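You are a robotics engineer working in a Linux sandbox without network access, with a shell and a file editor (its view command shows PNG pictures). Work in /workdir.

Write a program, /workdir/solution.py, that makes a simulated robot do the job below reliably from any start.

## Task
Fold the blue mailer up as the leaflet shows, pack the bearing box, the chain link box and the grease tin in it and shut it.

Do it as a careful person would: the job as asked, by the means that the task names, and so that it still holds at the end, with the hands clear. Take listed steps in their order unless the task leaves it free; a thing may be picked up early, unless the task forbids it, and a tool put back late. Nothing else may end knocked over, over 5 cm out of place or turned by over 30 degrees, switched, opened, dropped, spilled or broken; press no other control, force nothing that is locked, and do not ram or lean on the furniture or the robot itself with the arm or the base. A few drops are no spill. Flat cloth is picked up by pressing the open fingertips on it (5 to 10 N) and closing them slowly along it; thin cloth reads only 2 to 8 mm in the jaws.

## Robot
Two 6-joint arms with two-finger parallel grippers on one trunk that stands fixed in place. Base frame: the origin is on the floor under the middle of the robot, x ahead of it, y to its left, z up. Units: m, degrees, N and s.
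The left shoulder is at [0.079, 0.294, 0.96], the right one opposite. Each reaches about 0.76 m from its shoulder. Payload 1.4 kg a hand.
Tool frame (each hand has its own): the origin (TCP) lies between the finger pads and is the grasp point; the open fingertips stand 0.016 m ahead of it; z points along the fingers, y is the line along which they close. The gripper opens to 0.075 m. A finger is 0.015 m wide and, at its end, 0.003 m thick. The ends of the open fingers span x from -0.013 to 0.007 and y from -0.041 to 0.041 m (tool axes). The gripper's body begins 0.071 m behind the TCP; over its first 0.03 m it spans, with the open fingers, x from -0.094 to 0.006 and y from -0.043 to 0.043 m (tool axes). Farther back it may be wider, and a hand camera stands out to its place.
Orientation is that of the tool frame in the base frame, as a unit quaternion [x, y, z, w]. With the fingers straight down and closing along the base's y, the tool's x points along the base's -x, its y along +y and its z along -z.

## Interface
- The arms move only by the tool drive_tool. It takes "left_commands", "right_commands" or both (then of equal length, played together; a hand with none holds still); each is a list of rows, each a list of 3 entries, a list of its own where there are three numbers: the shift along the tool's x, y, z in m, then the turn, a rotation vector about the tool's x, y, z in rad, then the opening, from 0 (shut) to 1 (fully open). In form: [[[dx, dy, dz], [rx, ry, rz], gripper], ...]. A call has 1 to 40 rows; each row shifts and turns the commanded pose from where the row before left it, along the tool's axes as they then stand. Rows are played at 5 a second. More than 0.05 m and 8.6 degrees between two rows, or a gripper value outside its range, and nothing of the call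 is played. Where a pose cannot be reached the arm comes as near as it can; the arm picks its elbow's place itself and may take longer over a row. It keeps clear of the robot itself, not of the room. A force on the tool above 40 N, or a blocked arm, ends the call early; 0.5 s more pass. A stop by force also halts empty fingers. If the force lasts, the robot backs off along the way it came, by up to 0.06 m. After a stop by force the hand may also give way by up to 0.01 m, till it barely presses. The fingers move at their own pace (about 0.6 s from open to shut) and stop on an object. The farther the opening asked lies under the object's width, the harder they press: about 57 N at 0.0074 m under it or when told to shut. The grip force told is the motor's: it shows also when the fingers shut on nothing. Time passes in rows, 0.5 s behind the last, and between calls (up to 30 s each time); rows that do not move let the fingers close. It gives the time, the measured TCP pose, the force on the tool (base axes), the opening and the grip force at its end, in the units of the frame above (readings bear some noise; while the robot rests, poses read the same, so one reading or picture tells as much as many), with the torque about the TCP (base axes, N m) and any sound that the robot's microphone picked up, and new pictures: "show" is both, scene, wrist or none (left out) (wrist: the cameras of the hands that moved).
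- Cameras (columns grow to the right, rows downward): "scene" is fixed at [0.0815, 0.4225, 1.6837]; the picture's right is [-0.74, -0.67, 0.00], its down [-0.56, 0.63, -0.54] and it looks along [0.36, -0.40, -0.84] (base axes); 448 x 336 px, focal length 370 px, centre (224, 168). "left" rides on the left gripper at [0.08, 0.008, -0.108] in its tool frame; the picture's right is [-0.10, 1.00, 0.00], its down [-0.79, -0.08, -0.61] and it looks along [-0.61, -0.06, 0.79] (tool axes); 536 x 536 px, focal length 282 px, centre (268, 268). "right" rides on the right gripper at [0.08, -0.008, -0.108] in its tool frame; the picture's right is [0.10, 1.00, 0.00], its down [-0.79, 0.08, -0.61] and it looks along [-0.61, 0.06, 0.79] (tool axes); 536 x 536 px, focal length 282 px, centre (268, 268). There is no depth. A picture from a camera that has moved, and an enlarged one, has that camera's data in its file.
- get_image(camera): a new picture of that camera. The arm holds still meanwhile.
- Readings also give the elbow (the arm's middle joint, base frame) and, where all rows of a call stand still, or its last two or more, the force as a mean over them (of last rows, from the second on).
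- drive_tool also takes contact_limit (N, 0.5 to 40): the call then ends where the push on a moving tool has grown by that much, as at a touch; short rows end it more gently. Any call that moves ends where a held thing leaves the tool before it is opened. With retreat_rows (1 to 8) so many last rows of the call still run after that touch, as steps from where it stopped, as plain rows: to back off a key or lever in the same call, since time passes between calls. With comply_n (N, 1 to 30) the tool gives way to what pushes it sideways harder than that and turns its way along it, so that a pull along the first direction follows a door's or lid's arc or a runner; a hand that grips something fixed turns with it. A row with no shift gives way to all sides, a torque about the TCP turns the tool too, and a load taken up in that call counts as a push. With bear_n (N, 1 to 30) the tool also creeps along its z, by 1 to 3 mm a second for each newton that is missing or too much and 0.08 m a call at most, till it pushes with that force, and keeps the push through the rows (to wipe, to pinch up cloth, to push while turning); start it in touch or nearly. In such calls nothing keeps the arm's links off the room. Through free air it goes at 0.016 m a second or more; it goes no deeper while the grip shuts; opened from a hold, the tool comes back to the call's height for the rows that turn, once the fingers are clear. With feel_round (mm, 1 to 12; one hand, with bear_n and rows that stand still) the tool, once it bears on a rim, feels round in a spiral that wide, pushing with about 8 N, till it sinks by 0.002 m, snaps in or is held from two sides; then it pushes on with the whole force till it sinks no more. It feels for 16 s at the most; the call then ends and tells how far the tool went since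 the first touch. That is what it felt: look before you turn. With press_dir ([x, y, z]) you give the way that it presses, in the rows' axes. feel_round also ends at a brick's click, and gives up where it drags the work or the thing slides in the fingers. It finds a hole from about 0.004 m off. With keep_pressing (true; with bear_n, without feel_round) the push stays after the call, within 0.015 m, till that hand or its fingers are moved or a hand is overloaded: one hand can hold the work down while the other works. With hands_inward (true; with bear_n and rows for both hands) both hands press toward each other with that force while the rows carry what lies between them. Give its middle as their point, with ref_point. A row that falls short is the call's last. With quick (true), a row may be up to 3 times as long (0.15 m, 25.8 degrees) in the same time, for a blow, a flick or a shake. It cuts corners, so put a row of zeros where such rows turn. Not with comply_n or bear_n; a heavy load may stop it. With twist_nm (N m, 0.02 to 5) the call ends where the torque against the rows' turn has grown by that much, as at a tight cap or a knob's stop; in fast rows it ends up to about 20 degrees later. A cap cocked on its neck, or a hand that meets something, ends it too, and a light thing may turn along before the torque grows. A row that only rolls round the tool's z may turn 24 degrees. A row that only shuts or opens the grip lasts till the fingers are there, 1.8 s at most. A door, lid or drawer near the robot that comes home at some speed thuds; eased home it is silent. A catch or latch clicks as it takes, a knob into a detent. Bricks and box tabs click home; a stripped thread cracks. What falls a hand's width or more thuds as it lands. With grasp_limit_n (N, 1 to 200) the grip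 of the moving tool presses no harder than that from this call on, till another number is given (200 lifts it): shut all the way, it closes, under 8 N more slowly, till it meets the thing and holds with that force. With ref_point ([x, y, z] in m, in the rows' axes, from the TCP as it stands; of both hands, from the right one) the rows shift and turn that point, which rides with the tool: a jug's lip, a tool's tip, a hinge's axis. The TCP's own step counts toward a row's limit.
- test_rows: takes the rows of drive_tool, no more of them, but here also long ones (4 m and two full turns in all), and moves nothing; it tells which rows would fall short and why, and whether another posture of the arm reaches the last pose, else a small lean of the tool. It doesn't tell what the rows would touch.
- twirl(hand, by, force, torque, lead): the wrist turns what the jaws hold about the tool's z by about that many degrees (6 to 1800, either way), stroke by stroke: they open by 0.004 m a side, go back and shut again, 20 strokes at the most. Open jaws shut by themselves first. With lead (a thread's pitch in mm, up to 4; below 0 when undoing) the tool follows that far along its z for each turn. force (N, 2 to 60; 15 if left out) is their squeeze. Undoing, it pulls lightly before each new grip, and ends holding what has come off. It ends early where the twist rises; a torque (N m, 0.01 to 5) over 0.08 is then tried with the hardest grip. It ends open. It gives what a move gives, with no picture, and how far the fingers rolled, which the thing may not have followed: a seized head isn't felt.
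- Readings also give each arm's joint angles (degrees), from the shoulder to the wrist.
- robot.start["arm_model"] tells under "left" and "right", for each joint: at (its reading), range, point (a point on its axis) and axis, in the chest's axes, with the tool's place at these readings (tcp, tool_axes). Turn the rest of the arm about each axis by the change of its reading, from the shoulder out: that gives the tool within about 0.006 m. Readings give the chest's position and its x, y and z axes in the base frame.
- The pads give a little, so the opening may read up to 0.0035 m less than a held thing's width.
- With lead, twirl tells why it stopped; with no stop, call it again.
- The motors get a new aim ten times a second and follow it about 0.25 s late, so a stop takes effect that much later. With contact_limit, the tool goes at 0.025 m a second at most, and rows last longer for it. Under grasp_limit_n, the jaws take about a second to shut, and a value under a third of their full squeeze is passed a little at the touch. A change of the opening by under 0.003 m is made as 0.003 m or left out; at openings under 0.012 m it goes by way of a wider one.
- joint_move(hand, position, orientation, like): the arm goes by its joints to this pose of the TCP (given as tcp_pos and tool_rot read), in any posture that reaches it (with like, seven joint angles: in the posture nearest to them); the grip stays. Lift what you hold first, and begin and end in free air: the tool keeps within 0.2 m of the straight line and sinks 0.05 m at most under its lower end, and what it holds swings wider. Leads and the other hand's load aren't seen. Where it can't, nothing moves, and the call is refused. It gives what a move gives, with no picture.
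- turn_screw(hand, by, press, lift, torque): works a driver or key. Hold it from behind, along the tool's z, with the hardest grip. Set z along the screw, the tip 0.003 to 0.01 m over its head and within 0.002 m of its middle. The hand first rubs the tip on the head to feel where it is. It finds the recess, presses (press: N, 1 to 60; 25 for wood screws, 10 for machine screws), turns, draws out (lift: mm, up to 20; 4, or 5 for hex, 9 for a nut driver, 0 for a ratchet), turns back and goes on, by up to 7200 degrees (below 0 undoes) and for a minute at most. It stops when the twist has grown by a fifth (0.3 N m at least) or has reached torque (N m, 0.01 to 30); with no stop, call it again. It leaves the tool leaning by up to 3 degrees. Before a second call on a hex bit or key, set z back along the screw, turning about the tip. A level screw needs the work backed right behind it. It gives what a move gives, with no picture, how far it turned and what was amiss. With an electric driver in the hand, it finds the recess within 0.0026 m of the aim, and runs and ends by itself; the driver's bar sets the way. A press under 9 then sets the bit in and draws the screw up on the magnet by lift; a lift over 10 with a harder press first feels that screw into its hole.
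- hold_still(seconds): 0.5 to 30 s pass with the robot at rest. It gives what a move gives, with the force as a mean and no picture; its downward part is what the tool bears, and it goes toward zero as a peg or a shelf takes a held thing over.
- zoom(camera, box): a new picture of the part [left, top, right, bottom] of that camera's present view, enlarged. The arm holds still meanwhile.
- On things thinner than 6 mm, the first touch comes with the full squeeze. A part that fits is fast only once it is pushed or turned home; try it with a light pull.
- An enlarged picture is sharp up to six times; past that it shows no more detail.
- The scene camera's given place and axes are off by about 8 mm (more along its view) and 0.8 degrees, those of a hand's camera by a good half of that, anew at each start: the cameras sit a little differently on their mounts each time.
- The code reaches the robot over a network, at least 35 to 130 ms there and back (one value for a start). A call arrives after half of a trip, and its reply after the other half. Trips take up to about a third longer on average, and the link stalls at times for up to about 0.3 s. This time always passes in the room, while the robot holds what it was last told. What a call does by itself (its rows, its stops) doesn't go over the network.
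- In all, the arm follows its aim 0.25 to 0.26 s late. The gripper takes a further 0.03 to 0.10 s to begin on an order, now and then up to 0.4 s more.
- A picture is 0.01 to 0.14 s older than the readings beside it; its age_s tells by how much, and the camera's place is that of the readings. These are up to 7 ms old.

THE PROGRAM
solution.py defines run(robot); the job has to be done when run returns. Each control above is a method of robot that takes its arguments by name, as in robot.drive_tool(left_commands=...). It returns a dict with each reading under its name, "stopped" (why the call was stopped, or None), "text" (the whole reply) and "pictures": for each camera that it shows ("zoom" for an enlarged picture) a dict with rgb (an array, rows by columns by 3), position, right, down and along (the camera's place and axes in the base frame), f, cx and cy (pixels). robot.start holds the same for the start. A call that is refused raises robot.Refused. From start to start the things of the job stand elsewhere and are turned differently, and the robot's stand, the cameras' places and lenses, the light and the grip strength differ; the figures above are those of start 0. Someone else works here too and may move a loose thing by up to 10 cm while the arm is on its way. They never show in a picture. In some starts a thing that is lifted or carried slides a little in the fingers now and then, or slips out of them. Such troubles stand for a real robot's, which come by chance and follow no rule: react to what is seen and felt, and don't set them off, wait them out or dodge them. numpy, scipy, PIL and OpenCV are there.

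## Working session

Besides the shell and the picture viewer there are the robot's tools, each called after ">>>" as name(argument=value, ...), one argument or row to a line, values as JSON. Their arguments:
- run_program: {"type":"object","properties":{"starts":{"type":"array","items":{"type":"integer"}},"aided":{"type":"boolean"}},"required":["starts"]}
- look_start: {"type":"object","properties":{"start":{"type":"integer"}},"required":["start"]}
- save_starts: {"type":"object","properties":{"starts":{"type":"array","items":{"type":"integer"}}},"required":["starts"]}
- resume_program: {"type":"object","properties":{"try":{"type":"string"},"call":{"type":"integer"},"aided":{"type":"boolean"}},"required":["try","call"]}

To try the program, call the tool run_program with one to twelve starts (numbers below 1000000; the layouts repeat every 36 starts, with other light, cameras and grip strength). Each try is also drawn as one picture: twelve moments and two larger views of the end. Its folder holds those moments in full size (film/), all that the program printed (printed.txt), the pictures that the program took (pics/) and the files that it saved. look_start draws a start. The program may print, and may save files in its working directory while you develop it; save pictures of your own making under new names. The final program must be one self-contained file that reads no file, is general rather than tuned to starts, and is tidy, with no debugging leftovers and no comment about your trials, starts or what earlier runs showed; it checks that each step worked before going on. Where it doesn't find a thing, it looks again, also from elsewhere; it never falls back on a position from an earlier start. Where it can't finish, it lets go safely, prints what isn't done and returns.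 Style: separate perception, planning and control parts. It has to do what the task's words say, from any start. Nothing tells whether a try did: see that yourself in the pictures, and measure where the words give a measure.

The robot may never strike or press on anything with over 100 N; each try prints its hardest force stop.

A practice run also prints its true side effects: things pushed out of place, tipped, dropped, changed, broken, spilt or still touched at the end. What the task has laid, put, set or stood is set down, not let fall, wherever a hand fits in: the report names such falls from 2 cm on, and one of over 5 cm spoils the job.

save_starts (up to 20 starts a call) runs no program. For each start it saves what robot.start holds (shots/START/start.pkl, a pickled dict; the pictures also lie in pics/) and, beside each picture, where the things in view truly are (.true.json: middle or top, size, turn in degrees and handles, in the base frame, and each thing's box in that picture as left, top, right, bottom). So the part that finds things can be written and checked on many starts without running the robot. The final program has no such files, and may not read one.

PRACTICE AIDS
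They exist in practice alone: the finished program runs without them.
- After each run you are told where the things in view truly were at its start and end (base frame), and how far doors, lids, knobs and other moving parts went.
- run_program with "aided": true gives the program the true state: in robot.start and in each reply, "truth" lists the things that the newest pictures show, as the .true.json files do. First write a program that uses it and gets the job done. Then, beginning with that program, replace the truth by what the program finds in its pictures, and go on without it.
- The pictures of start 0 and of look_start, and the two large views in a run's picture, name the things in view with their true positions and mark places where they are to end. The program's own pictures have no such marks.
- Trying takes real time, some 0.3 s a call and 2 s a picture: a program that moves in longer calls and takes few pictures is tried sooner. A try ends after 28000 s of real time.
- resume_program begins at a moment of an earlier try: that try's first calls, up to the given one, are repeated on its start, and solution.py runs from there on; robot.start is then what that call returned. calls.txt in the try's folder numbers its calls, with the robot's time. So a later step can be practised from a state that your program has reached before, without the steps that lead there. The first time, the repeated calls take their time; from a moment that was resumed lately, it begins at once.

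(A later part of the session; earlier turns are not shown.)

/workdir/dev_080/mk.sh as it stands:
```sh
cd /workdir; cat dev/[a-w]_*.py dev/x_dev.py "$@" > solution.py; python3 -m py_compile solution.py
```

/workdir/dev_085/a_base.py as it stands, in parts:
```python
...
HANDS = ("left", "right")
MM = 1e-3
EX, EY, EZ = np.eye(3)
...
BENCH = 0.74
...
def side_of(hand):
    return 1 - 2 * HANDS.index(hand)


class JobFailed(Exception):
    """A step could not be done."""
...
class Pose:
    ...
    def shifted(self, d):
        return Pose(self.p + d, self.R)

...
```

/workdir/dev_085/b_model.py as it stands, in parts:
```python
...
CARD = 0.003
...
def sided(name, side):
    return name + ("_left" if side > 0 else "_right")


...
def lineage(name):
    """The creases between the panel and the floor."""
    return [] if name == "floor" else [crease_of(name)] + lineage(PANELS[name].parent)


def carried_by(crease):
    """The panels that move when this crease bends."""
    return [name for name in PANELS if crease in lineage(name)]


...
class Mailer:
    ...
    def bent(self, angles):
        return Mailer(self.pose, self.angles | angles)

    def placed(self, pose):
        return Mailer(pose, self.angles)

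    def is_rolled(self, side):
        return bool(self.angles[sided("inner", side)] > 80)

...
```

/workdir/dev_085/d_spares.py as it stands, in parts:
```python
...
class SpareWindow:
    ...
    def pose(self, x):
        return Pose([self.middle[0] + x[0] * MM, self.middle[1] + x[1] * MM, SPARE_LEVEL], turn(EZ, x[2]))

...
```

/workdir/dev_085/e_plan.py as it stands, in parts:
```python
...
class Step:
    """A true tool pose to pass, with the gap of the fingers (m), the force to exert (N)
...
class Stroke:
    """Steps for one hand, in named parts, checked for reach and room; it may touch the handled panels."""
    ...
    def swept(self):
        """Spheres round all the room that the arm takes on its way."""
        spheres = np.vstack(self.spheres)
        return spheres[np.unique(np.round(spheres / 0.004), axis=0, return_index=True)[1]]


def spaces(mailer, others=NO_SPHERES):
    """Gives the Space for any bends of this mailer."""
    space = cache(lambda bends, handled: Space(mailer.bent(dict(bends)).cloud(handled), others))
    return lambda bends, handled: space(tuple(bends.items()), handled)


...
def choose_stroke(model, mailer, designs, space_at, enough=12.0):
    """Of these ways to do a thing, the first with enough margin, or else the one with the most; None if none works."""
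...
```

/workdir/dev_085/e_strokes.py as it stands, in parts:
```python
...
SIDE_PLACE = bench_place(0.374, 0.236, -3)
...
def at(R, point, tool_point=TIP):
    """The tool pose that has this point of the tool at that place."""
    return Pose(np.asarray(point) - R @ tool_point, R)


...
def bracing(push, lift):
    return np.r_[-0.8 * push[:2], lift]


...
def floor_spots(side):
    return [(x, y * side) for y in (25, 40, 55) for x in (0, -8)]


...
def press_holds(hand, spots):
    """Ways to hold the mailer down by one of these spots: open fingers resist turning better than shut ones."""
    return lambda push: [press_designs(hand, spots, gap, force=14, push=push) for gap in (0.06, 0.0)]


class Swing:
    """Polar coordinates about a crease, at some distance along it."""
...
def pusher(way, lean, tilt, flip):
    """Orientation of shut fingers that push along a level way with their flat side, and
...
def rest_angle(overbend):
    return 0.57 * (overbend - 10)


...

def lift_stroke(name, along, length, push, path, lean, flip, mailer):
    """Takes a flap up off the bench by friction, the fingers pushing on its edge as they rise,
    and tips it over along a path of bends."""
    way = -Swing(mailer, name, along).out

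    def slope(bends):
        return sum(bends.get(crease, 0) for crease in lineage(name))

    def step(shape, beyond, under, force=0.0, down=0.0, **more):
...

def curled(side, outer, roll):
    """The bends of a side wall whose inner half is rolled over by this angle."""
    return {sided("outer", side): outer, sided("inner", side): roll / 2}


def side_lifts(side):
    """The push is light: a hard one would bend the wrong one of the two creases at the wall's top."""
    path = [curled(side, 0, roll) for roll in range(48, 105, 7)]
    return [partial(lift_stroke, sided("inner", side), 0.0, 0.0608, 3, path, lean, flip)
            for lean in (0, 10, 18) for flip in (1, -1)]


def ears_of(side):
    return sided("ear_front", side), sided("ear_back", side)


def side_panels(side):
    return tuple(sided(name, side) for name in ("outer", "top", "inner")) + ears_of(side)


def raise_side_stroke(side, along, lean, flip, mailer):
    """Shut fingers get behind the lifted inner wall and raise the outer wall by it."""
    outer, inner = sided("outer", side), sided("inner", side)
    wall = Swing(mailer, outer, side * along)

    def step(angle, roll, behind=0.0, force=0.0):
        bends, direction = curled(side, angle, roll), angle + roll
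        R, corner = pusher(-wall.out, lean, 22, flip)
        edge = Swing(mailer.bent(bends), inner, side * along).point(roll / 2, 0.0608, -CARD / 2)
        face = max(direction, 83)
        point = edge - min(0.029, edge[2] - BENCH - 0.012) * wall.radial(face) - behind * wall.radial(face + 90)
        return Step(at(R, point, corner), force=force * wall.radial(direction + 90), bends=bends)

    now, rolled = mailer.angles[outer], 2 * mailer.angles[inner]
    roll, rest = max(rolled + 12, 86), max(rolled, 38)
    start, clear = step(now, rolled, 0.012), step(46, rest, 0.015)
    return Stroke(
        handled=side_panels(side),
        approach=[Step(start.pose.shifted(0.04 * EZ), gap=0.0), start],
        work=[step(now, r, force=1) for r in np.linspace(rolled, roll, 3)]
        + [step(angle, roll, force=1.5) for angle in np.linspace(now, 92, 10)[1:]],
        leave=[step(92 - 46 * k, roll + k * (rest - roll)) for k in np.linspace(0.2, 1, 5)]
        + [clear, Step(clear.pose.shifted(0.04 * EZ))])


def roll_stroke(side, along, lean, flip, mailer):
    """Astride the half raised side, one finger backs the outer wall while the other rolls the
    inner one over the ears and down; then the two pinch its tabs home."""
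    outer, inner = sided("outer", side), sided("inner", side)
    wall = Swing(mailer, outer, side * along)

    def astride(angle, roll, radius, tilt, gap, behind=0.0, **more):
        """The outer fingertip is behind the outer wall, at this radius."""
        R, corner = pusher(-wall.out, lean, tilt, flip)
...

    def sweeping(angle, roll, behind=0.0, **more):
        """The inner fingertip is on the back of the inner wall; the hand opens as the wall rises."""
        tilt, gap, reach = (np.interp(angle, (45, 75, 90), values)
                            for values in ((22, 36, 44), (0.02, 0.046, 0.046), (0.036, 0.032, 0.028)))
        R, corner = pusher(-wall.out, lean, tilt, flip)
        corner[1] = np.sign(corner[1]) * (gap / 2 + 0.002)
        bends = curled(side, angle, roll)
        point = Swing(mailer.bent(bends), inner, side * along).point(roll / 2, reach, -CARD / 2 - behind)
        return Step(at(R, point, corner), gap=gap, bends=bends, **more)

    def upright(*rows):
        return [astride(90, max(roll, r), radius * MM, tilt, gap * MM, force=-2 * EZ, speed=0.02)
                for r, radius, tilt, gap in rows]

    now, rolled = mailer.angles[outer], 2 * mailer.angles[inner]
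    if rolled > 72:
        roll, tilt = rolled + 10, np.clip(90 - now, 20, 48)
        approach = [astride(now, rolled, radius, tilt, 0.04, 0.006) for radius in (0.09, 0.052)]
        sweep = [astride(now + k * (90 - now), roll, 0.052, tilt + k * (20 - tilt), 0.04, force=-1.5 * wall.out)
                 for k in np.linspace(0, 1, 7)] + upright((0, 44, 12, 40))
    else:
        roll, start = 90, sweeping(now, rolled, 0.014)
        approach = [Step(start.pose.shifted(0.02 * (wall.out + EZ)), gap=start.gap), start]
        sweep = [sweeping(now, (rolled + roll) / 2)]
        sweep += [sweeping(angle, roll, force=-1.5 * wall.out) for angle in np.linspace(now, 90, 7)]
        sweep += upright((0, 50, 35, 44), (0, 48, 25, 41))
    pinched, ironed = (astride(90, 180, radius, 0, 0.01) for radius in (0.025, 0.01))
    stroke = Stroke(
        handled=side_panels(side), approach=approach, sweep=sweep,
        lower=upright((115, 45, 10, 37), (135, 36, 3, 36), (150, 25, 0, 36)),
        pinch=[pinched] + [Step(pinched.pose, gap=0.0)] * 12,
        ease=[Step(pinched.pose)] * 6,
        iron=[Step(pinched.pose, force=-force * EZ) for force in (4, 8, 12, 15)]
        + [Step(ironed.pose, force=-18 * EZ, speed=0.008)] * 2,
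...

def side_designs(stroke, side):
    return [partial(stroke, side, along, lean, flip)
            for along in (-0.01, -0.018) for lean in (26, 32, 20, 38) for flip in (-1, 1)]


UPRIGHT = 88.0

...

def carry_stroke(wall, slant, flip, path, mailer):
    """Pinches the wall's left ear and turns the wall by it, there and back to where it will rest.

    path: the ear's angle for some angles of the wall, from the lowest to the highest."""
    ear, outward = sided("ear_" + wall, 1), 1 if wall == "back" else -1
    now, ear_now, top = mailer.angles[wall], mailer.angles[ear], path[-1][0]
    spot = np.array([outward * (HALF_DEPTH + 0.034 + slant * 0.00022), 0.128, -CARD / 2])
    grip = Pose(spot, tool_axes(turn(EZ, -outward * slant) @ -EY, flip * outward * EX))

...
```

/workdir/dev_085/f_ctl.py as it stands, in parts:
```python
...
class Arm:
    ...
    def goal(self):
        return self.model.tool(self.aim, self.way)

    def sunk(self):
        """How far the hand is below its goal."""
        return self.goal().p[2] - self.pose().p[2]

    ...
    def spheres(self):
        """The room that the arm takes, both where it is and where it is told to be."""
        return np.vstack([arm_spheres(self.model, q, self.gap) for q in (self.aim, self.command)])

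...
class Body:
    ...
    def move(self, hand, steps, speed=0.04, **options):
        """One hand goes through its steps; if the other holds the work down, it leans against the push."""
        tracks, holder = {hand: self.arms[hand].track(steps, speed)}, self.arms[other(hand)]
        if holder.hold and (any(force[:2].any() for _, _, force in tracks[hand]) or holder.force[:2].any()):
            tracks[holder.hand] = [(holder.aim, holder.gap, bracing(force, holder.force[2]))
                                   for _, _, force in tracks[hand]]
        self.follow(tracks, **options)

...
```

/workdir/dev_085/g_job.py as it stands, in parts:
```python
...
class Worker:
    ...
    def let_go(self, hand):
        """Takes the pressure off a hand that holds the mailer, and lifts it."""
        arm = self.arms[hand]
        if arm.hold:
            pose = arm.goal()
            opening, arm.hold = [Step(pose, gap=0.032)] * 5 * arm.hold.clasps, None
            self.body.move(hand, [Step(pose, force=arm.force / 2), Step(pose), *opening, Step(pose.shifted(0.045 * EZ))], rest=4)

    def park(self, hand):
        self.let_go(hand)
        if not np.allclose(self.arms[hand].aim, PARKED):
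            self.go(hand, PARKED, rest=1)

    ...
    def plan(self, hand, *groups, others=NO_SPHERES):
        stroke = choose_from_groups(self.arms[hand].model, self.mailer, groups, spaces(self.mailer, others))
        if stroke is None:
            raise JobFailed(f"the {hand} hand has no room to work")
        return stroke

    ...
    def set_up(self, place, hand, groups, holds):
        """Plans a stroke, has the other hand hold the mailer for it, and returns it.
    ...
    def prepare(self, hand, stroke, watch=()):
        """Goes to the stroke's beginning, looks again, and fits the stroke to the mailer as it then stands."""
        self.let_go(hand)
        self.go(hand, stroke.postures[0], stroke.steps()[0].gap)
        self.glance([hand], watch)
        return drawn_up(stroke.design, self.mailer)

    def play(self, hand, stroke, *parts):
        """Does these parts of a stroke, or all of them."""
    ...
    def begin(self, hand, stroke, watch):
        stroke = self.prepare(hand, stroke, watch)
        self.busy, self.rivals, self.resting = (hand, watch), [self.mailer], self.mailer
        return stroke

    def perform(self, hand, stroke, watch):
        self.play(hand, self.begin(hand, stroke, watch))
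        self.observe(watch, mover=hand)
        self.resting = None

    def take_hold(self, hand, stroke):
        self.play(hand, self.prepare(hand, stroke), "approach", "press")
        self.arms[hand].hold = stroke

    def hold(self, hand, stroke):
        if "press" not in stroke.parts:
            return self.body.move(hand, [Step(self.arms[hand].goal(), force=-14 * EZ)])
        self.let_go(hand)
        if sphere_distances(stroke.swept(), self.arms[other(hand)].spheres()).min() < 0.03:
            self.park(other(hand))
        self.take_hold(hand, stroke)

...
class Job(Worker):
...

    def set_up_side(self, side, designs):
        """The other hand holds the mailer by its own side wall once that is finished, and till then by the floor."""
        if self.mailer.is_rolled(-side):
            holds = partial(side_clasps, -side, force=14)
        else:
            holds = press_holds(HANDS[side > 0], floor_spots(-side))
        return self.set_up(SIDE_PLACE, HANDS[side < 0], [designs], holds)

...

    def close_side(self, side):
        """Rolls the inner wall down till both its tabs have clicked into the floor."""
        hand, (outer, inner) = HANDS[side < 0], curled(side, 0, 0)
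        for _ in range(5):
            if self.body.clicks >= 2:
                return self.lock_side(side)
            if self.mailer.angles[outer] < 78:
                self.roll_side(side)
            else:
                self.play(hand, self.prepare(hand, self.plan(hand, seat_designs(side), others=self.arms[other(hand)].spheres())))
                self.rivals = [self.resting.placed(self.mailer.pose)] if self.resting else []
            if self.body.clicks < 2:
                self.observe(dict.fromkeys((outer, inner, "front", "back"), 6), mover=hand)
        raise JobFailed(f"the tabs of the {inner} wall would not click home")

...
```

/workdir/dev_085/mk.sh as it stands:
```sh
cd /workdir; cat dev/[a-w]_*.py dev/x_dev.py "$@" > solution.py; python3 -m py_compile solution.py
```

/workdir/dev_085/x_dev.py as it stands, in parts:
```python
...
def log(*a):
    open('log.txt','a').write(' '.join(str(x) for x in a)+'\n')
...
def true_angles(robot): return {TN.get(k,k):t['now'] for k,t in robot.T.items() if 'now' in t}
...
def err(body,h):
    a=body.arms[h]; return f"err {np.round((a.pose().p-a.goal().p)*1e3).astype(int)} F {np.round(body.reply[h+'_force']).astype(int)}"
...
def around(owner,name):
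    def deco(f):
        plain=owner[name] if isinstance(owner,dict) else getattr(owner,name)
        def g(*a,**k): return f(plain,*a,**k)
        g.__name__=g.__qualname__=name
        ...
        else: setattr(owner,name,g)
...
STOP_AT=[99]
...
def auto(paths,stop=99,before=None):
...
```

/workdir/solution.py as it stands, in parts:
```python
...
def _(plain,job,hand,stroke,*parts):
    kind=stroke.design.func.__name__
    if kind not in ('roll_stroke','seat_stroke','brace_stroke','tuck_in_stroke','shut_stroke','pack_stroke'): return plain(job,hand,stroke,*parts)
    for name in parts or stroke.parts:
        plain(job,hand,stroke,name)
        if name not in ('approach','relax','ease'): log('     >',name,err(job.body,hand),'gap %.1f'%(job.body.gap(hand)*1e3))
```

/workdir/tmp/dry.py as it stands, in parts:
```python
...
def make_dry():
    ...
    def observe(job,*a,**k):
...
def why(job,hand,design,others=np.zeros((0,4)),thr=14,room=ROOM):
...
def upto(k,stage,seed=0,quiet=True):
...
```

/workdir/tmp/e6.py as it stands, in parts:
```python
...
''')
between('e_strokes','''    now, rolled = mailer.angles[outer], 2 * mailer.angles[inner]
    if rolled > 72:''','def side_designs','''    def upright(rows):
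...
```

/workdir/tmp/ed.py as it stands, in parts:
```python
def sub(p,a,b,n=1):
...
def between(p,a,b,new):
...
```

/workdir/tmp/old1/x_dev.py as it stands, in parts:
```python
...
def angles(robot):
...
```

```bash
cd /workdir; cat tmp/ed.py; cat tmp/dry.py; cat tmp/all.py; cat dev/lib.sh; grep -n "clasps\|front_clasps\|side_clasps" dev/g_kpack.py dev/g_llid.py dev/e_ulid.py
```

```text
def sub(p,a,b,n=1):
    p='/workdir/dev/'+p+'.py'; s=open(p).read(); assert s.count(a)>=1,(p,a); open(p,'w').write(s.replace(a,b) if n==0 else s.replace(a,b,n))
def between(p,a,b,new):
    p='/workdir/dev/'+p+'.py'; s=open(p).read(); i=s.index(a); j=s.index(b,i) if b else len(s); open(p,'w').write(s[:i]+new+s[j:])
from h import *
def _call(body,control,**k):
    body.robot.n+=1
    if control=='drive_tool': body.robot.t+=.2*len(k.get('left_commands') or k['right_commands'])+.6
    for a in body.arms.values():
        a.q=a.aim.copy()
        c=lib.body_clearance(a.chain,a.command,a.gap)
        if c<-.002: lib.log('BODY',a.hand,round(c,3))
    return dict(stopped=None,text='')
def make_dry():
    Body._call=_call; Body.settle=lambda *a,**k:None; Arm.learn_lag=lambda *a:None; Arm.pose=Arm.goal
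    def observe(job,*a,**k):
        job.rivals=[]; A=job.mailer.angles; r=job.chance.uniform
        late=A['ear_back_right']>58; b={n:r(64,68)+3*(n=='back') if late else r(73,75.5) for n in ('front','back') if A[n]>(72 if late else 85) and not job.arms['left'].force[1] and not job.locked and A['outer_right']<80}
        b|={n:r(38,44) for n in ('outer_left','outer_right') if A[n]==46}|{n:r(16,20) for n in ('inner_left','inner_right') if 23<A[n]<30}
        job.mailer=job.mailer.bent(b)
    Worker.observe=observe; Worker.glance=lambda *a,**k:None; Body.look=lambda b,h:h; lib.save=lambda *a:None
    for n in ('drag','slide'):
        @around(Worker,n)
        def _(plain,job,strokes,goal): plain(job,strokes,goal); r=job.chance.uniform(-1,1,3); job.mailer=job.mailer.placed(Pose(job.mailer.pose.p+[.004*r[0],.004*r[1],0],turn(EZ,1.5*r[2])@job.mailer.pose.R))
    Job.holds=lambda job,s:True; Job.TRIES=1
    lib.find_spare=lambda v,s:lib.JOB[0].true[s]
    @around(Job,'roll_side')
    def _(plain,job,side): plain(job,side); job.body.clicks=2
    @around(Job,'lay_in')
    def _(plain,job,stroke):
        r=plain(job,stroke); s=stroke.design.args[0]; job.true[s]=job.mailer.pose@Pose(s.slot,turn(EZ,stroke.design.args[-1])); return r
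REAL=np.r_[np.radians([.15,.2,.4,2.2,1.4,1.8,.15,.15,.1]),.005,.003,.003,np.zeros(18)]
def fresh(k,seed=0,jitter=0,scale=.8):
    st,T=start_of(k); job=Job(Fake(st)); rng=np.random.default_rng(1000*k+seed)
    for a in job.arms.values(): a.model.errors=ArmModel.PRIOR+REAL*np.clip(rng.normal(size=30),-2,2); a.aim=a.q=a.command=PARKED.copy()
    m=T['blue mailer']; d=rng.uniform(-1,1,2)*jitter
    job.mailer=Mailer(bench_place(m['centre'][0]+d[0],m['centre'][1]+d[1],m['yaw']+90))
    job.true={s:Pose([*T[s.name]['centre'][:2],SPARE_LEVEL],turn(EZ,T[s.name]['yaw'])) for s in SPARES if s.name in T}
    job.left_to_do.pop(0); return job
def why(job,hand,design,others=np.zeros((0,4)),thr=14,room=ROOM):
    model=job.arms[hand].model; s=design(job.mailer); q=None; gap=0; bends={}; out=[]
    for part,steps in s.parts.items():
      for k,st in enumerate(steps):
        if not st.fits: out.append(f'{part}{k}:unfit')
        q2=find_posture(model,st.pose,q)
        if q2 is None:
            qq,miss=model.solve(st.pose,q if q is not None else np.r_[0,.6,1.5,1,1.5,0]); out.append(f'{part}{k}:IK{np.degrees(qq).round().astype(int).tolist()}'); q=qq; continue
        q=q2; gap=gap if st.gap is None else st.gap; bends=st.bends or bends
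        S=arm_spheres(model,q,gap); B=job.mailer.bent(bends); n=len(HAND_SPHERES)
        best=min(((cKDTree(B.panels[nm]@p.cloud).query(S[FINGER_END:,:3])[0]-.0015-S[FINGER_END:,3]).min(),nm,int((cKDTree(B.panels[nm]@p.cloud).query(S[FINGER_END:,:3])[0]-S[FINGER_END:,3]).argmin())+FINGER_END) for nm,p in PANELS.items() if nm not in s.handled)
        nm=lambda i:str((HAND_SPHERES[i,:3]*1e3).round().astype(int).tolist()).replace(' ','') if i<n else f'link{i-n}'
        rc=room.clearance(S); rc[:FINGER_END]=3*rc[:FINGER_END]+.012
        lim=np.degrees(np.minimum(q-model.chain.limits[:,0],model.chain.limits[:,1]-q)); lim[2]=(np.degrees(q[2])-22)/1.5
        oc=sphere_distances(S,others)-Space.ARM_MARGIN
        c=[(best[0]*1e3+6,best[1]+nm(best[2])),(rc.min()*1e3+6,'room'+nm(rc.argmin())),(lim.min(),f'j{lim.argmin()}'),(body_clearance(model.chain,q+model.chain.lead(q,st.force),gap)*1e3,'body'),(oc.min()*1e3+6,'arm'+nm(oc.argmin()))]
        out+=[f'{part}{k}:{w}={v:.0f}' for v,w in c if v<thr]
    seen=set(); out=[o for o in out if not (o.split(':')[1] in seen or seen.add(o.split(':')[1]))]
    print(show_args(design),'|',' '.join(out))
def upto(k,stage,seed=0,quiet=True):
    import os
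    f=f'/workdir/tmp/st/{k}_{seed}_{stage}.pkl'
    if os.path.exists(f):
        job=pickle.load(open(f,'rb')); job.body.robot=Counted(Fake({})); job.left_to_do=job.steps()[stage:]; lib.JOB[:]=[job]
        for d in ('spares','tray','true'): setattr(job,d,{[s for s in SPARES if s.name==x.name][0]:v for x,v in getattr(job,d).items()})
        return job
    job=fresh(k,seed); lib.log=(lambda *a:None) if quiet else print; lib.STOP_AT[0]=stage
    try: job.work()
    except SystemExit: pass
    lib.log=print; lib.STOP_AT[0]=99
    r,l=job.body.robot,job.left_to_do; job.body.robot=job.left_to_do=None; os.makedirs('/workdir/tmp/st',exist_ok=True); pickle.dump(job,open(f,'wb')); job.body.robot,job.left_to_do=r,l
    return job
from dry import *
make_dry()
for k in map(int,sys.argv[1:]):
    job=fresh(k); t=time.time(); print('==',k,job.mailer.pose.p[:2],round(heading(job.mailer.pose.R[:,0])))
    try: job.work(); [job.park(h) for h in HANDS]
    except JobFailed as e: pass
    print('robot t',round(job.body.robot.t),'cpu',round(time.time()-t))
cd /workdir; cat dev/[a-w]_*.py dev/x_dev.py > tmp/lib.py
dev/g_llid.py:11:            stroke = self.set_up(LID_PLACE, hand, groups, partial(front_clasps, -side, force=12))
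```

```bash
cd /workdir; cat > tmp/e7.py <<'EOF'
from ed import *
between('e_strokes','def lift_stroke(','def curled(','''def lift_stroke(name, along, length, top, lean, flip, mailer):
    """Takes a flap up off the bench by friction, the fingers pushing on its edge as they rise, till its slope is top."""
    way, shares = -Swing(mailer, name, along).out, lineage(name).count(name)

    def step(slope, beyond, under, force=0.0, down=0.0, **more):
        R, corner = pusher(way, lean, np.interp(slope, (20, 55), (-4, 10)), flip)
        bends = {name: slope / shares}
        swing = Swing(mailer.bent(bends), name, along)
        radial = swing.radial(slope / shares)
        point = swing.point(slope / shares, length + beyond) - under * (radial if slope > 90 else EZ)
        return Step(at(R, point, corner), force=-force * radial - down * EZ, bends=bends, **more)

    def pushing(slope):
        under, force = np.interp(slope, (50, 80), (0.0015, 0.011)), np.interp(slope, (40, 75), (6, 0))
        return step(slope, -0.004, under, force, speed=0.008 + min(slope, 90) / 1800)

    rest = shares * rest_angle(top / shares)
    if top > 90:
        back = [step(slope, -0.004, 0.008) for slope in np.linspace(top, rest, 5)[1:]] + [step(rest - 10, 0.014, 0)]
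    else:
        back = [pushing(slope) for slope in np.linspace(top, rest + 8, 5)[1:]] + [step(rest + 8, 0.012, 0.0015)]
    return Stroke(
        handled=tuple(carried_by(name)),
        approach=[step(0, 0.005, -0.04, gap=0.0), step(0, 0.005, -0.006)],
        touch=[step(0, 0.005, 0.002, speed=0.015)] + [step(0, 0.005, 0.0025, down=4)] * 3
        + [step(0, -0.004, 0.0025, 9, down=3, speed=0.01)] * 2 + [step(0, -0.004, 0.0025, 7.5, down=1.5)] * 2,
        work=[step(0, -0.004, 0.0015, 7, speed=0.002)]
        + [pushing(slope) for slope in (*range(3, 43, 3), *range(48, 112, 7)) if slope <= top],
        leave=back + [Step(back[-1].pose.shifted(0.025 * EZ), bends={name: rest / shares})])


def ear_lifts(wall):
    return [partial(lift_stroke, sided("ear_" + wall, 1), -0.005 if wall == "back" else 0.005, 0.0525, 111, 0, flip)
            for flip in (-1, 1)]


''')
between('e_strokes','def side_lifts(','def ears_of(','''def side_lifts(side, top):
    """The lift stays low: a higher one might break the wrong one of the two creases at the wall's top."""
    return [[partial(lift_stroke, sided("inner", side), 0.0, 0.0608, top, lean, flip) for flip in (-1, 1)] for lean in (0, 10, 18)]


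''')
between('e_strokes','def raise_side_stroke(','def roll_stroke(','''def raise_side_stroke(side, tilt, lean, flip, mailer):
    """Shut fingers scoop up the lifted edge of a side and raise it, as one flap, against the ears."""
    outer, inner = curled(side, 0, 0)
    wall = Swing(mailer, outer)
    R, corner = pusher(-wall.out, lean, tilt, flip)

    def step(angle, roll, behind=0.0, force=0.0, down=0.0, **more):
        bends, slope = curled(side, angle, roll), angle + roll
        edge = Swing(mailer.bent(bends), inner).point(roll / 2, 0.0608, -CARD / 2)
        depth = min(np.interp(slope, (20, 70), (0.012, 0.026)), edge[2] - BENCH - 0.002)
        point = edge - depth * wall.radial(max(slope, 100 - tilt)) + behind * wall.out
        return Step(at(R, point, corner), force=-force * wall.out - down * EZ, bends=bends, **more)

    now, rolled = mailer.angles[outer], 2 * mailer.angles[inner]
    roll, rest, down = max(rolled, 20), max(rolled, 12), 3 * (now + rolled < 20)
    start, clear = step(now, rolled, 0.013), step(44, rest, 0.014)
    return Stroke(
        handled=side_panels(side),
        approach=[Step(start.pose.shifted(0.04 * EZ), gap=0.0), Step(start.pose.shifted(0.006 * EZ))],
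        touch=[step(now, rolled, 0.013, down=down, speed=0.015)] * 3 + [step(now, rolled, 0, 4, down / 2, speed=0.015)] * 2,
        work=[step(angle, roll, force=np.interp(angle, (0, 20, 45), (4, 3, 1.2)), speed=0.02 + angle / 2000)
              for angle in np.linspace(now, 90, 16)],
        leave=[step(90 - 46 * k, roll + k * (rest - roll)) for k in np.linspace(0.2, 1, 5)]
        + [clear, Step(clear.pose.shifted(0.04 * EZ))])


def side_raises(side):
    return [[partial(raise_side_stroke, side, tilt, lean, flip) for lean in (0, 10, 18, 26) for flip in (-1, 1)] for tilt in (32, 26)]


''')
between('e_strokes','    def sweeping(','    def upright(','''    def sweeping(angle, roll, behind=0.0, force=0.0):
        """The inner fingertip is on the back of the inner wall; the hand opens as the wall turns over."""
        tilt, gap, reach = (np.interp(angle + roll, (60, 120, 150, 180), values)
                            for values in ((30, 30, 36, 44), (20, 30, 46, 46), (38, 28, 28, 28)))
        R, corner = pusher(-wall.out, lean, tilt, flip)
        corner[1] = np.sign(corner[1]) * (gap / 2 + 2) * MM
        bends = curled(side, angle, roll)
        point = Swing(mailer.bent(bends), inner, side * along).point(roll / 2, reach * MM, -CARD / 2 - behind)
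        return Step(at(R, point, corner), gap=gap * MM, force=force * wall.radial(angle + roll + 90), bends=bends)

''')
between('e_strokes','        roll, start = 90, sweeping','        sweep += upright((0, 50','''        roll, start, bowed = 90, sweeping(now, rolled, 0.02), max(rolled, 20)
        approach = [Step(start.pose.shifted(0.015 * wall.out + 0.03 * EZ), gap=start.gap, bends=start.bends), start]
        sweep = [sweeping(angle, bowed, force=1.2) for angle in np.linspace(now, 90, 6)]
        sweep += [sweeping(90, r, force=np.interp(r, (20, 42, 90), (1.5, 3.5, 2.5))) for r in np.linspace(bowed, roll, 8)[1:]]
''')
sub('e_strokes','''def side_designs(stroke, side):
    return [partial(stroke, side,''','''def side_rolls(side):
    return [partial(roll_stroke, side,''')
between('e_strokes','UPRIGHT = 88.0','def carry_stroke(','''def prop_stroke(along, lean, flip, mailer, push):
    """One fingertip presses on the floor behind the front wall, and the other draws the wall upright against it."""
    wall = Swing(mailer, "front", along)
    R, corner = pusher(-wall.out, lean, 0, flip)

    def step(gap, height=0.0, down=0.0, **more):
        point = wall.point(90, CARD / 2 + height, min(0.006, gap) - gap / 2)
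        return Step(at(R, point, corner * [1, 0, 1]), gap=gap, force=-down * EZ, **more)

    shut = step(0.0, down=14, bends={"front": 90})
    stroke = Stroke(
        handled=("front",),
        approach=[step(0.05, 0.08), step(0.05, 0.008)],
        press=[step(0.05, speed=0.02), step(0.05, down=4), step(0.05, down=8), step(0.008, down=8, speed=0.015)] + [shut] * 7,
        brace=[Step(shut.pose, force=bracing(push, -14))])
    stroke.clasps = True
    return stroke


def front_props(push):
    return [[partial(prop_stroke, -along, lean, flip, push=push)
             for along in (0.04, 0.03, 0.05) for lean in (25, 15, 35, 5) for flip in (-1, 1)]]


def clamp_stroke(lean, flip, mailer):
    """With the front wall upright, the jaws take both left ears lightly by their tips and slide down them,
    which draws the back wall upright too; then they clamp the ears, and press on the floor."""
    ears, lacking = ears_of(1), np.clip(90 - mailer.angles["back"], 0, 30)
    wall, upright = Swing(mailer, "outer_left"), dict.fromkeys(("front", "back", *ears), 90)

    def step(ahead, height, gap, out=0.0, tilt=0.0, down=0.0, **more):
        """out: how far the outer fingertip is off the plane of the folded ears."""
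        R, corner = pusher(-wall.out, lean, tilt, flip)
        point = mailer.pose @ [ahead, 0.0899 + out, height]
        return Step(at(R, point, corner * [1, 0, 1] - [0, np.sign(corner[1]) * gap / 2, 0]), gap=gap, force=-down * EZ, **more)

    ahead, height = 0.0003 * lacking, np.interp(lacking, (0, 11, 22), (0.032, 0.026, 0.016))
    stroke = Stroke(
        handled=(*ears, "outer_left"),
        approach=[step(ahead, 0.075, 0.032, 0.035, 18, bends={"front": 90}), step(ahead, height, 0.032, 0.01 + 0.4 * height, 18)],
        grasp=[step(ahead, height, 0.012, 0.004)] + [step(ahead, height, 0.0)] * 10,
        work=[step(ahead * k, height * k, 0.0, down=14 - 6 * k, speed=0.01) for k in np.linspace(0.8, 0, 5)],
        press=[step(0, 0, 0.0, down=14, bends=upright)] * 5)
    stroke.grips, stroke.clasps = {"grasp": 9, "work": 9, "press": 50}, True
    return stroke


EAR_CLAMPS = [partial(clamp_stroke, lean, flip) for lean in (27, 31, 23) for flip in (-1, 1)]


''')
between('g_job','    def set_up_side(','    def close_side(','''    def set_up_side(self, side, groups):
        """The other hand holds the mailer by its own side wall once that is finished, and till then by the floor."""
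        if self.mailer.is_rolled(-side):
            holds = partial(side_clasps, -side, force=14)
        else:
            holds = press_holds(HANDS[side > 0], floor_spots(-side))
        return self.set_up(SIDE_PLACE, HANDS[side < 0], groups, holds)

    def raise_side(self, side):
        outer, inner = curled(side, 0, 0)
        for top in (33, 33, 36, 36, 39, 39, 42, 42):
            if self.mailer.angles[outer] > 25:
                return
            lifted = self.mailer.angles[outer] + self.mailer.angles[inner] > 3.2
            groups = side_raises(side) if lifted else side_lifts(side, top)
            self.perform(HANDS[side < 0], self.set_up_side(side, groups), {outer: 10, inner: 8, sided("ear_back", side): 8})
        raise JobFailed(f"the {outer} wall would not rise")

    def brace(self):
        """Stands the front and the back wall upright, and has the left hand keep them so by their ears."""
        left, watch = self.arms["left"], dict.fromkeys(("front", "back", *ears_of(1)), 8)
        for _ in range(5):
            if left.hold and min(self.mailer.angles["front"], self.mailer.angles["back"]) > 84:
                return
            stroke = self.set_up(SIDE_PLACE, "left", [EAR_CLAMPS], front_props)
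            self.let_go("left")
            self.mailer = self.mailer.bent({"back": min(self.mailer.angles["back"], 78)} | dict.fromkeys(ears_of(1), 75))
            self.busy = "left", watch
            stroke = self.prepare("left", stroke, watch)
            self.play("left", stroke)
            left.hold = stroke
            self.let_go("right")
            self.observe(watch, mover="right")
        raise JobFailed("the walls would not stand upright")

    def roll_side(self, side):
        hand, helper = HANDS[side < 0], HANDS[side > 0]
        if self.locked:
            stroke = self.set_up_side(side, [side_rolls(side)])
        else:
            self.brace()
            stroke = self.plan(hand, side_rolls(side), others=self.arms[helper].spheres())
        stroke = self.begin(hand, stroke, [*curled(side, 0, 0), "front", "back", *ears_of(1), *ears_of(-1)])
        self.resting = self.resting.bent(curled(side, 53, 104) | dict.fromkeys(ears_of(side), 77))
        self.play(hand, stroke, "approach", "sweep", "lower")
        if self.arms[hand].sunk() < -0.012:
            raise JobFailed("the inner wall would not go down")
        self.play(hand, stroke, "pinch", "ease", "iron", "relax", "leave")
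        self.rivals = [self.resting.placed(self.mailer.pose)]

''')
between('g_job','            pose = arm.goal()\n            opening, arm.hold','    def park(','''            pose, clasps, arm.hold = arm.goal(), arm.hold.clasps, None
            if clasps:
                away = [Step(pose, gap=self.body.gap(hand) + 0.008)] * 5 + [Step(pose.shifted(0.075 * EZ), gap=0.036)]
            else:
                away = [Step(pose.shifted(0.045 * EZ))]
            self.body.move(hand, [Step(pose, force=arm.force / 2), Step(pose), *away], rest=4)

''')
EOF
cd tmp; python3 e7.py; cd ..; sh dev/lib.sh; rm -rf tmp/st; python3 - <<'EOF'
import re
p='/workdir/tmp/dry.py'; s=open(p).read()
a=s.index("        late=A"); b=s.index("        job.mailer=job.mailer.bent(b)")
s=s[:a]+"""        late=A['ear_back_right']>58; h=job.arms['left'].hold; b={n:r(64,68)+3*(n=='back') if late else r(73,75.5) for n in ('front','back') if A[n]>(72 if late else 85) and not (h and h.clasps) and not job.locked and A['outer_right']<80}
        b|={n:r(40,47) for n in ('outer_left','outer_right') if A[n]==44}|{n:r(4,7) for n in ('inner_left','inner_right') if 3.5<A[n]<3.9}
"""+s[b:]
open(p,'w').write(s)
EOF
cd tmp; cat > q1.py <<'EOF'
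from dry import *
make_dry()
job=upto(10,7); lib.log=print; lib.STOP_AT[0]=11
try: job.work()
except (SystemExit,JobFailed): pass
EOF
time python3 q1.py
```

```text
STAGE s07 raise the left side wall #123 t413
plan L lift inner_left 0.0 0.061 33 0 -1 m17 
plan R press right [ 0  -0.025 0  ] (40, 0, 0) m21 
drag [0.374 0.236] -3 press right [ 0  -0.185 0  ] (0, 25, 0) m15 press left [0  0.185 0  ] (0, 0, 0) m23
plan L lift inner_left 0.0 0.061 33 0 -1 m17 
plan R press right [ 0  -0.025 0  ] (40, 0, 0) m21 
plan L raise_side 1 32 0 -1 m6 
STAGE s08 raise the right side wall #145 t485
plan R lift inner_right 0.0 0.061 33 0 -1 m10 
plan L press left [0  0.025 0  ] (15, 0, 0) m27 
plan R raise_side -1 32 10 -1 m4 
STAGE s09 roll in the right side wall #161 t544
plan L clamp 31 -1 m19 
plan R prop -0.03 35 -1 m4 
plan R roll -1 -0.018 20 -1 m9 
STAGE s10 roll in the left side wall #181 t618
plan L roll 1 -0.01 26 -1 m8 
plan R clasp outer_right 0.01 26 -1 m16 
STAGE s11 pack the spares #194 t666
real	0m54.812s
user	0m53.285s
sys	0m0.608s
```

```bash
cd /workdir/tmp; cat > q2.py <<'EOF'
from dry import *
make_dry()
job=upto(10,8); job.mailer=job.mailer.bent(curled(1,0,10)|curled(-1,0,10))
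for h,s in (('left',1),('right',-1)):
    for a in ((32,0,-1),(32,10,-1),(26,0,-1),(26,10,-1)): why(job,h,partial(raise_side_stroke,s,*a),thr=11)
job=upto(10,9)
w=choose_stroke(job.arms['left'].model,job.mailer,EAR_CLAMPS,spaces(job.mailer))
for d in EAR_CLAMPS[::2]: why(job,'left',d)
for d in front_props(np.zeros(3))[0][:16]: why(job,'right',d,w.swept(),thr=10)
job.mailer=job.mailer.bent({'front':90,'back':90,'ear_front_left':90,'ear_back_left':90})
for d in side_rolls(-1)[::2][:6]: why(job,'right',d,w.spheres[-1],thr=12)
EOF
python3 q2.py 2>&1 | cut -c1-260
```

```text
raise_side 1 32 0 -1 | approach0:roomlink0=6 approach0:j3=10 leave6:j3=7
raise_side 1 32 10 -1 | approach0:roomlink0=3
raise_side 1 26 0 -1 | 
raise_side 1 26 10 -1 | 
raise_side -1 32 0 -1 | approach1:room[-31,-5,-19]=10 touch0:room[-31,-5,-19]=4
raise_side -1 32 10 -1 | approach1:room[1,-5,-19]=10 touch0:room[1,-5,-19]=4
raise_side -1 26 0 -1 | approach1:room[4,2,1]=10 touch0:room[-31,-5,-19]=6
raise_side -1 26 10 -1 | approach1:room[4,2,1]=10 touch0:room[1,-5,-19]=7
plan L clamp 31 -1 m19 
clamp 27 -1 | press0:tucklink0=10
clamp 31 -1 | 
clamp 23 -1 | press0:tucklink0=-3
prop -0.04 25 -1 | approach0:arm[-77,28,-88]=10 approach1:inner_right[88,0,-116]=9 press3:inner_right[88,0,-116]=-10 press4:inner_right[88,0,-116]=-9
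prop -0.04 25 1 | approach0:IK[59, 42, 91, 26, 78, 124] approach1:IK[59, 51, 93, 14, 78, 124] press0:IK[59, 52, 93, 13, 78, 124] press3:IK[56, 54, 89, 16, 77, 124] press4:IK[57, 53, 90, 16, 77, 124]
prop -0.04 15 -1 | approach0:IK[64, 87, 20, 95, 84, -21] approach1:IK[65, 82, 20, 66, 84, -21] press0:IK[65, 82, 20, 65, 84, -21] press3:IK[63, 87, 20, 73, 83, -23] press4:IK[63, 87, 20, 72, 83, -23]
prop -0.04 15 1 | approach0:IK[60, 47, 75, 45, 82, 124] approach1:IK[60, 54, 80, 33, 82, 124] press0:IK[60, 55, 80, 32, 82, 124] press3:IK[58, 57, 75, 35, 82, 124] press4:IK[58, 57, 76, 34, 82, 124]
prop -0.04 35 -1 | press3:inner_right[55,0,-128]=1 press4:inner_right[55,0,-128]=2
prop -0.04 35 1 | approach0:IK[57, 39, 102, 7, 73, 124] approach1:IK[57, 50, 103, -4, 73, 124] press0:IK[57, 51, 103, -6, 73, 124] press3:IK[55, 53, 99, -3, 72, 124] press4:IK[55, 53, 100, -3, 72, 124]
prop -0.04 5 -1 | approach0:IK[66, 93, 20, 96, 87, -21] approach1:IK[66, 100, 20, 96, 87, -20] press3:IK[64, 102, 20, 96, 87, -22]
prop -0.04 5 1 | approach0:IK[61, 56, 55, 65, 87, 124] approach1:IK[62, 61, 62, 53, 87, 124] press0:IK[62, 62, 62, 52, 87, 124] press3:IK[60, 65, 57, 55, 87, 124] press4:IK[60, 64, 57, 54, 87, 124]
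prop -0.03 25 -1 | approach0:arm[-77,28,-88]=0 approach1:armlink0=2 press0:inner_right[88,0,-116]=9 press0:armlink0=3 press3:inner_right[88,0,-116]=-9 press3:arm[-68,-10,-50]=7 press4:inner_right[88,0,-116]=-8
prop -0.03 25 1 | approach0:IK[59, 43, 87, 27, 78, 124] approach1:IK[59, 52, 90, 16, 78, 124] press0:IK[59, 53, 90, 15, 78, 124] press3:IK[57, 55, 86, 17, 77, 124]
prop -0.03 15 -1 | approach0:IK[65, 91, 20, 96, 84, -20] approach1:IK[65, 84, 20, 73, 84, -20] press0:IK[65, 86, 20, 72, 84, -20] press3:IK[63, 89, 20, 84, 83, -22] press4:IK[63, 87, 20, 79, 83, -22]
prop -0.03 15 1 | approach0:IK[61, 49, 71, 47, 83, 124] approach1:IK[61, 56, 76, 35, 83, 124] press0:IK[61, 57, 76, 34, 83, 124] press3:IK[59, 59, 72, 37, 82, 124] press4:IK[59, 59, 72, 36, 82, 124]
prop -0.03 35 -1 | press3:inner_right[88,0,-116]=4
prop -0.03 35 1 | approach0:IK[58, 41, 100, 8, 73, 124] approach1:IK[58, 51, 101, -3, 73, 124] press0:IK[58, 53, 100, -4, 73, 124] press3:IK[56, 54, 97, -1, 72, 124] press4:IK[56, 54, 97, -2, 72, 124]
prop -0.03 5 -1 | approach0:IK[66, 95, 20, 96, 87, -20] approach1:IK[66, 105, 20, 96, 87, -20] press0:IK[66, 106, 20, 96, 87, -20] press3:IK[64, 108, 20, 96, 87, -22]
prop -0.03 5 1 | approach0:IK[62, 59, 49, 68, 87, 124] approach1:IK[62, 64, 57, 56, 87, 124] press0:IK[62, 64, 57, 54, 87, 124] press3:IK[60, 67, 51, 58, 87, 124] press4:IK[60, 67, 52, 57, 87, 124]
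roll -1 -0.01 26 -1 | sweep10:wing_right[-68,-10,-50]=11 sweep11:wing_right[-68,-10,-50]=9
roll -1 -0.01 32 -1 | sweep11:wing_right[-68,-10,-50]=11 sweep12:wing_right[-68,-10,-50]=9 iron2:body=10 iron3:body=5 iron4:body=4 relax0:body=9
roll -1 -0.01 20 -1 | sweep7:wing_right[-68,-10,-50]=10 sweep9:wing_right[-68,-10,-50]=11 sweep10:wing_right[-68,-10,-50]=9 sweep11:wing_right[-77,0,-88]=8 sweep12:wing_right[-77,0,-88]=4 lower1:wing_right[-77,0,-88]=10 lower2:wing_right[-77,-28,-88]=10 lower2
roll -1 -0.01 38 -1 | iron1:body=8 iron2:body=1 iron3:body=-4 iron4:front[-5,10,-50]=9 iron4:body=-5 relax0:body=-0 relax1:body=11
roll -1 -0.018 26 -1 | iron3:body=10 iron4:body=7
roll -1 -0.018 32 -1 | iron1:body=9 iron2:body=3 iron3:body=-2 iron4:front[-5,10,-50]=9 iron4:body=-4 relax0:body=2 relax1:body=12
```

```bash
cd /workdir; cat > tmp/e8.py <<'EOF'
from ed import *
between('e_strokes','def prop_stroke(','def carry_stroke(','''def clamp_stroke(side, lean, flip, mailer, push=None):
    """The jaws take folded ears lightly and slide down them, which draws their walls upright; then they
    clamp them, and press on the floor. The right hand takes the front ear alone, and the left one then takes both."""
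    wall, ears = Swing(mailer, sided("outer", side)), ears_of(side)
    if side < 0:
        lacking, upright = 90 - mailer.angles["front"], {"front": 90, ears[0]: 90}
        path = [(-12 - 0.75 * lacking, 30), (-12 - 0.4 * lacking, 22), (-13, 12), (-12, 0)]
    else:
        lacking, upright = 90 - mailer.angles["back"], dict.fromkeys(("front", "back", *ears), 90)
        path = np.linspace((0.3 * lacking, np.interp(lacking, (0, 11, 22), (32, 26, 16))), (0, 0), 4)

    def step(ahead, height, gap=0, out=0, tilt=0, down=0, **more):
        """Lengths in mm; out: how far the outer fingertip is off the plane of the folded ears."""
        R, corner = pusher(-wall.out, lean, tilt, flip)
        corner[1] = -np.sign(corner[1]) * gap / 2 * MM
        point = mailer.pose @ (np.array([ahead, side * (89.9 + out), height]) * MM)
        return Step(at(R, point, corner), gap=gap * MM, force=-down * EZ, **more)

    (ahead, height), end = path[0], step(*path[-1], down=14, bends=upright)
    stroke = Stroke(
        handled=(*ears, sided("outer", side)),
        approach=[step(ahead, 75, 32, 35, 18, bends={"front": 90} if side > 0 else {}), step(ahead, height, 32, 10 + 0.4 * height, 18)],
        grasp=[step(ahead, height, 12, 4)] + [step(ahead, height)] * 10,
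        work=[step(*point, down=down, speed=0.01) for point, down in zip(path, (6, 10, 12, 14))],
        press=[end] * 5,
        brace=[Step(end.pose, force=bracing(np.zeros(3) if push is None else push, -14))])
    stroke.grips, stroke.clasps = {"grasp": 9, "work": 9, "press": 50}, True
    return stroke


def ear_clamps(side, push=None):
    return [[partial(clamp_stroke, side, lean, flip, push=push) for lean in (27, 31, 23) for flip in (-1, 1)]]


''')
sub('e_strokes','''    return [[partial(raise_side_stroke, side, tilt, lean, flip) for lean in (0, 10, 18, 26) for flip in (-1, 1)] for tilt in (32, 26)]''',
'''    return [[partial(raise_side_stroke, side, 28, lean, flip) for flip in (-1, 1)] for lean in (0, 10, 18, 26)]''')
sub('g_job','''[EAR_CLAMPS], front_props)''','''ear_clamps(1), partial(ear_clamps, -1))''')
sub('g_job','''            stroke = self.prepare("left", stroke, watch)
            self.play("left", stroke)
            left.hold = stroke
''','''            self.take_hold("left", stroke, watch)
''')
sub('g_job','''    def take_hold(self, hand, stroke):
        self.play(hand, self.prepare(hand, stroke), "approach", "press")
''','''    def take_hold(self, hand, stroke, watch=()):
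        self.play(hand, self.prepare(hand, stroke, watch), *(name for name in stroke.parts if name not in ("brace", "slide")))
''')
EOF
cd tmp; python3 e8.py; cd ..; sh dev/lib.sh; rm -f tmp/st/10_0_[89].pkl; cd tmp; python3 q1.py; cd ..; cat > dev/z1.py <<'EOF'
@around(Worker,'play')
def _(plain,job,hand,stroke,*parts):
    kind=stroke.design.func.__name__
    if kind not in ('clamp_stroke','raise_side_stroke','lift_stroke','roll_stroke'): return plain(job,hand,stroke,*parts)
    for name in parts or stroke.parts:
        steps=stroke.parts[name]
        n={'work':4 if kind!='clamp_stroke' else 1,'sweep':3}.get(name,99)
        for i in range(0,len(steps),n):
            s=copy(stroke); s.parts={name:steps[i:i+n]}; plain(job,hand,s,name); T=true_angles(job.body.robot); sd=side_of(hand)
            keys=['front','back',*ears_of(sd)] if kind=='clamp_stroke' else [sided(k,sd) for k in ('outer','top','inner')]
            if name not in ('approach','relax','ease'): log('     >',kind[:5],name,[round(v) for v in (steps[i:i+n][-1].bends or {}).values()],err(job.body,hand),'gap %.1f'%(job.body.gap(hand)*1e3),'| T',*['%.0f'%T.get(k,-99) for k in keys])
run=auto(['085_start10/s07'],stop=11)
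EOF
sed -i "s/if kind not in ('roll_stroke','seat_stroke','brace_stroke',/if kind not in (*LOGGED,'seat_stroke',/" dev/x_dev.py; echo "LOGGED=[]" >> dev/x_dev.py; sh dev/mk.sh dev/z1.py; grep STAGE runs/085_start10/log.txt | tail -4
```

```text
STAGE s07 raise the left side wall #0 t0
plan L lift inner_left 0.0 0.061 33 0 -1 m17 
plan R press right [ 0  -0.025 0  ] (40, 0, 0) m21 
drag [0.374 0.236] -3 press right [ 0  -0.185 0  ] (0, 25, 0) m15 press left [0  0.185 0  ] (0, 0, 0) m23
plan L lift inner_left 0.0 0.061 33 0 -1 m17 
plan R press right [ 0  -0.025 0  ] (40, 0, 0) m21 
plan L raise_side 1 28 0 -1 m11 
STAGE s08 raise the right side wall #22 t72
plan R lift inner_right 0.0 0.061 33 0 -1 m10 
plan L press left [0  0.025 0  ] (15, 0, 0) m27 
plan R raise_side -1 28 0 -1 m5 
STAGE s09 roll in the right side wall #38 t131
plan L clamp 1 31 -1 m19 
plan R clamp -1 23 -1 m16 
plan R roll -1 -0.018 20 -1 m9 
STAGE s10 roll in the left side wall #60 t207
plan L roll 1 -0.01 26 -1 m8 
plan R clasp outer_right 0.01 26 -1 m16 
STAGE s11 pack the spares #73 t255
STAGE s05 fold in the right front ear #197 t492
STAGE s06 fold in the right back ear #211 t537
STAGE s07 raise the left side wall #240 t610
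STAGE s08 raise the right side wall #275 t692
```

>>> resume_program(
  try="085_start10",
  call=240,
  aided=true,
)

```text
start 10: the program ran to its end; ended at 1930 s after 636 calls; force stops 0; side effects: spares mailer is still touched; picture: runs/086_start10/film.png
truly, at the start (base frame, m): blue mailer middle [0.481, 0.265, 0.741], turned -72.0 degrees; bearing box middle [0.403, -0.22, 0.752], turned 160.0 degrees; blue mailer inside top [0.485, 0.267, 0.743], turned -72.0 degrees; chain link box middle [0.433, -0.152, 0.752], turned 153.0 degrees; grease tin middle [0.462, -0.087, 0.753], turned 156.0 degrees; blue mailer front wall middle [0.397, 0.239, 0.741], turned to 0.0 degrees (shut 90.0, open 0.0); blue mailer right front ear middle [0.434, 0.129, 0.741], turned to -0.0 degrees (shut 90.0, open 0.0); spares tray middle [0.433, -0.152, 0.745], turned 156.0 degrees; blue mailer left front ear middle [0.363, 0.348, 0.741], turned to -0.0 degrees (shut 90.0, open 0.0); blue mailer right outer wall middle [0.519, 0.146, 0.741], turned to -0.0 degrees (shut 90.0, open 0.0); blue mailer left outer wall middle [0.442, 0.384, 0.741], turned to -0.0 degrees (shut 90.0, open 0.0); blue mailer right wall top middle [0.53, 0.113, 0.741], turned to 0.0 degrees (shut 90.0, open 0.0); blue mailer left wall top middle [0.432, 0.418, 0.741], turned to 0.0 degrees (shut 90.0, open 0.0); blue mailer right inner wall middle [0.54, 0.081, 0.741], turned to 0.0 degrees (shut 90.0, open 0.0); blue mailer back wall middle [0.565, 0.293, 0.741], turned to -0.0 degrees (shut 90.0, open 0.0); blue mailer left inner wall middle [0.421, 0.45, 0.741], turned to 0.0 degrees (shut 90.0, open 0.0)
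truly, at the end (base frame, m): blue mailer middle [0.381, 0.241, 0.741], turned -93.0 degrees; bearing box middle [0.403, -0.22, 0.752], turned 160.0 degrees; chain link box middle [0.433, -0.152, 0.752], turned 153.0 degrees; grease tin middle [0.462, -0.087, 0.753], turned 156.0 degrees; blue mailer front wall middle [0.312, 0.245, 0.77], turned to 66.4 degrees (shut 90.0, open 0.0); blue mailer left inner wall middle [0.392, 0.435, 0.742], turned to 0.6 degrees (shut 90.0, open 0.0); blue mailer back wall middle [0.45, 0.238, 0.771], turned to 67.7 degrees (shut 90.0, open 0.0); blue mailer right front ear middle [0.329, 0.147, 0.779], turned to 72.1 degrees (shut 90.0, open 0.0); blue mailer right back ear middle [0.421, 0.142, 0.779], turned to 73.5 degrees (shut 90.0, open 0.0); blue mailer left wall top middle [0.39, 0.401, 0.742], turned to 0.4 degrees (shut 90.0, open 0.0); blue mailer right outer wall middle [0.374, 0.117, 0.742], turned to 0.0 degrees (shut 90.0, open 0.0); blue mailer left outer wall middle [0.388, 0.366, 0.741], turned to -0.0 degrees (shut 90.0, open 0.0); blue mailer right wall top middle [0.372, 0.082, 0.742], turned to -0.1 degrees (shut 90.0, open 0.0); blue mailer left front ear middle [0.34, 0.341, 0.779], turned to 73.1 degrees (shut 90.0, open 0.0); blue mailer left back ear middle [0.433, 0.336, 0.778], turned to 71.6 degrees (shut 90.0, open 0.0); blue mailer lid middle [0.483, 0.236, 0.851], turned to -0.2 degrees (shut 90.0, open 0.0)
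truly, parts that move: blue mailer front wall turns from 90 (shut) to 0 (open) degrees: 0 at the start, 0 to 140.3 on the way, 66.4 at the end; blue mailer right front ear turns from 90 (shut) to 0 (open) degrees: -0 at the start, -5.7 to 140.5 on the way, 72.1 at the end; blue mailer left front ear turns from 90 (shut) to 0 (open) degrees: -0 at the start, -25.3 to 143.3 on the way, 73.1 at the end; blue mailer right outer wall turns from 90 (shut) to 0 (open) degrees: -0 at the start, -1.1 to 2.2 on the way, 0 at the end; blue mailer left outer wall turns from 90 (shut) to 0 (open) degrees: -0 at the start, -0 to 6.4 on the way, -0 at the end; blue mailer right wall top turns from 90 (shut) to 0 (open) degrees: 0 at the start, -0.2 to 0.3 on the way, -0.1 at the end; blue mailer left wall top turns from 90 (shut) to 0 (open) degrees: 0 at the start, -0.1 to 11.8 on the way, 0.4 at the end; blue mailer right inner wall turns from 90 (shut) to 0 (open) degrees: 0 at the start, 0 to 0.5 on the way, 0.1 at the end
```

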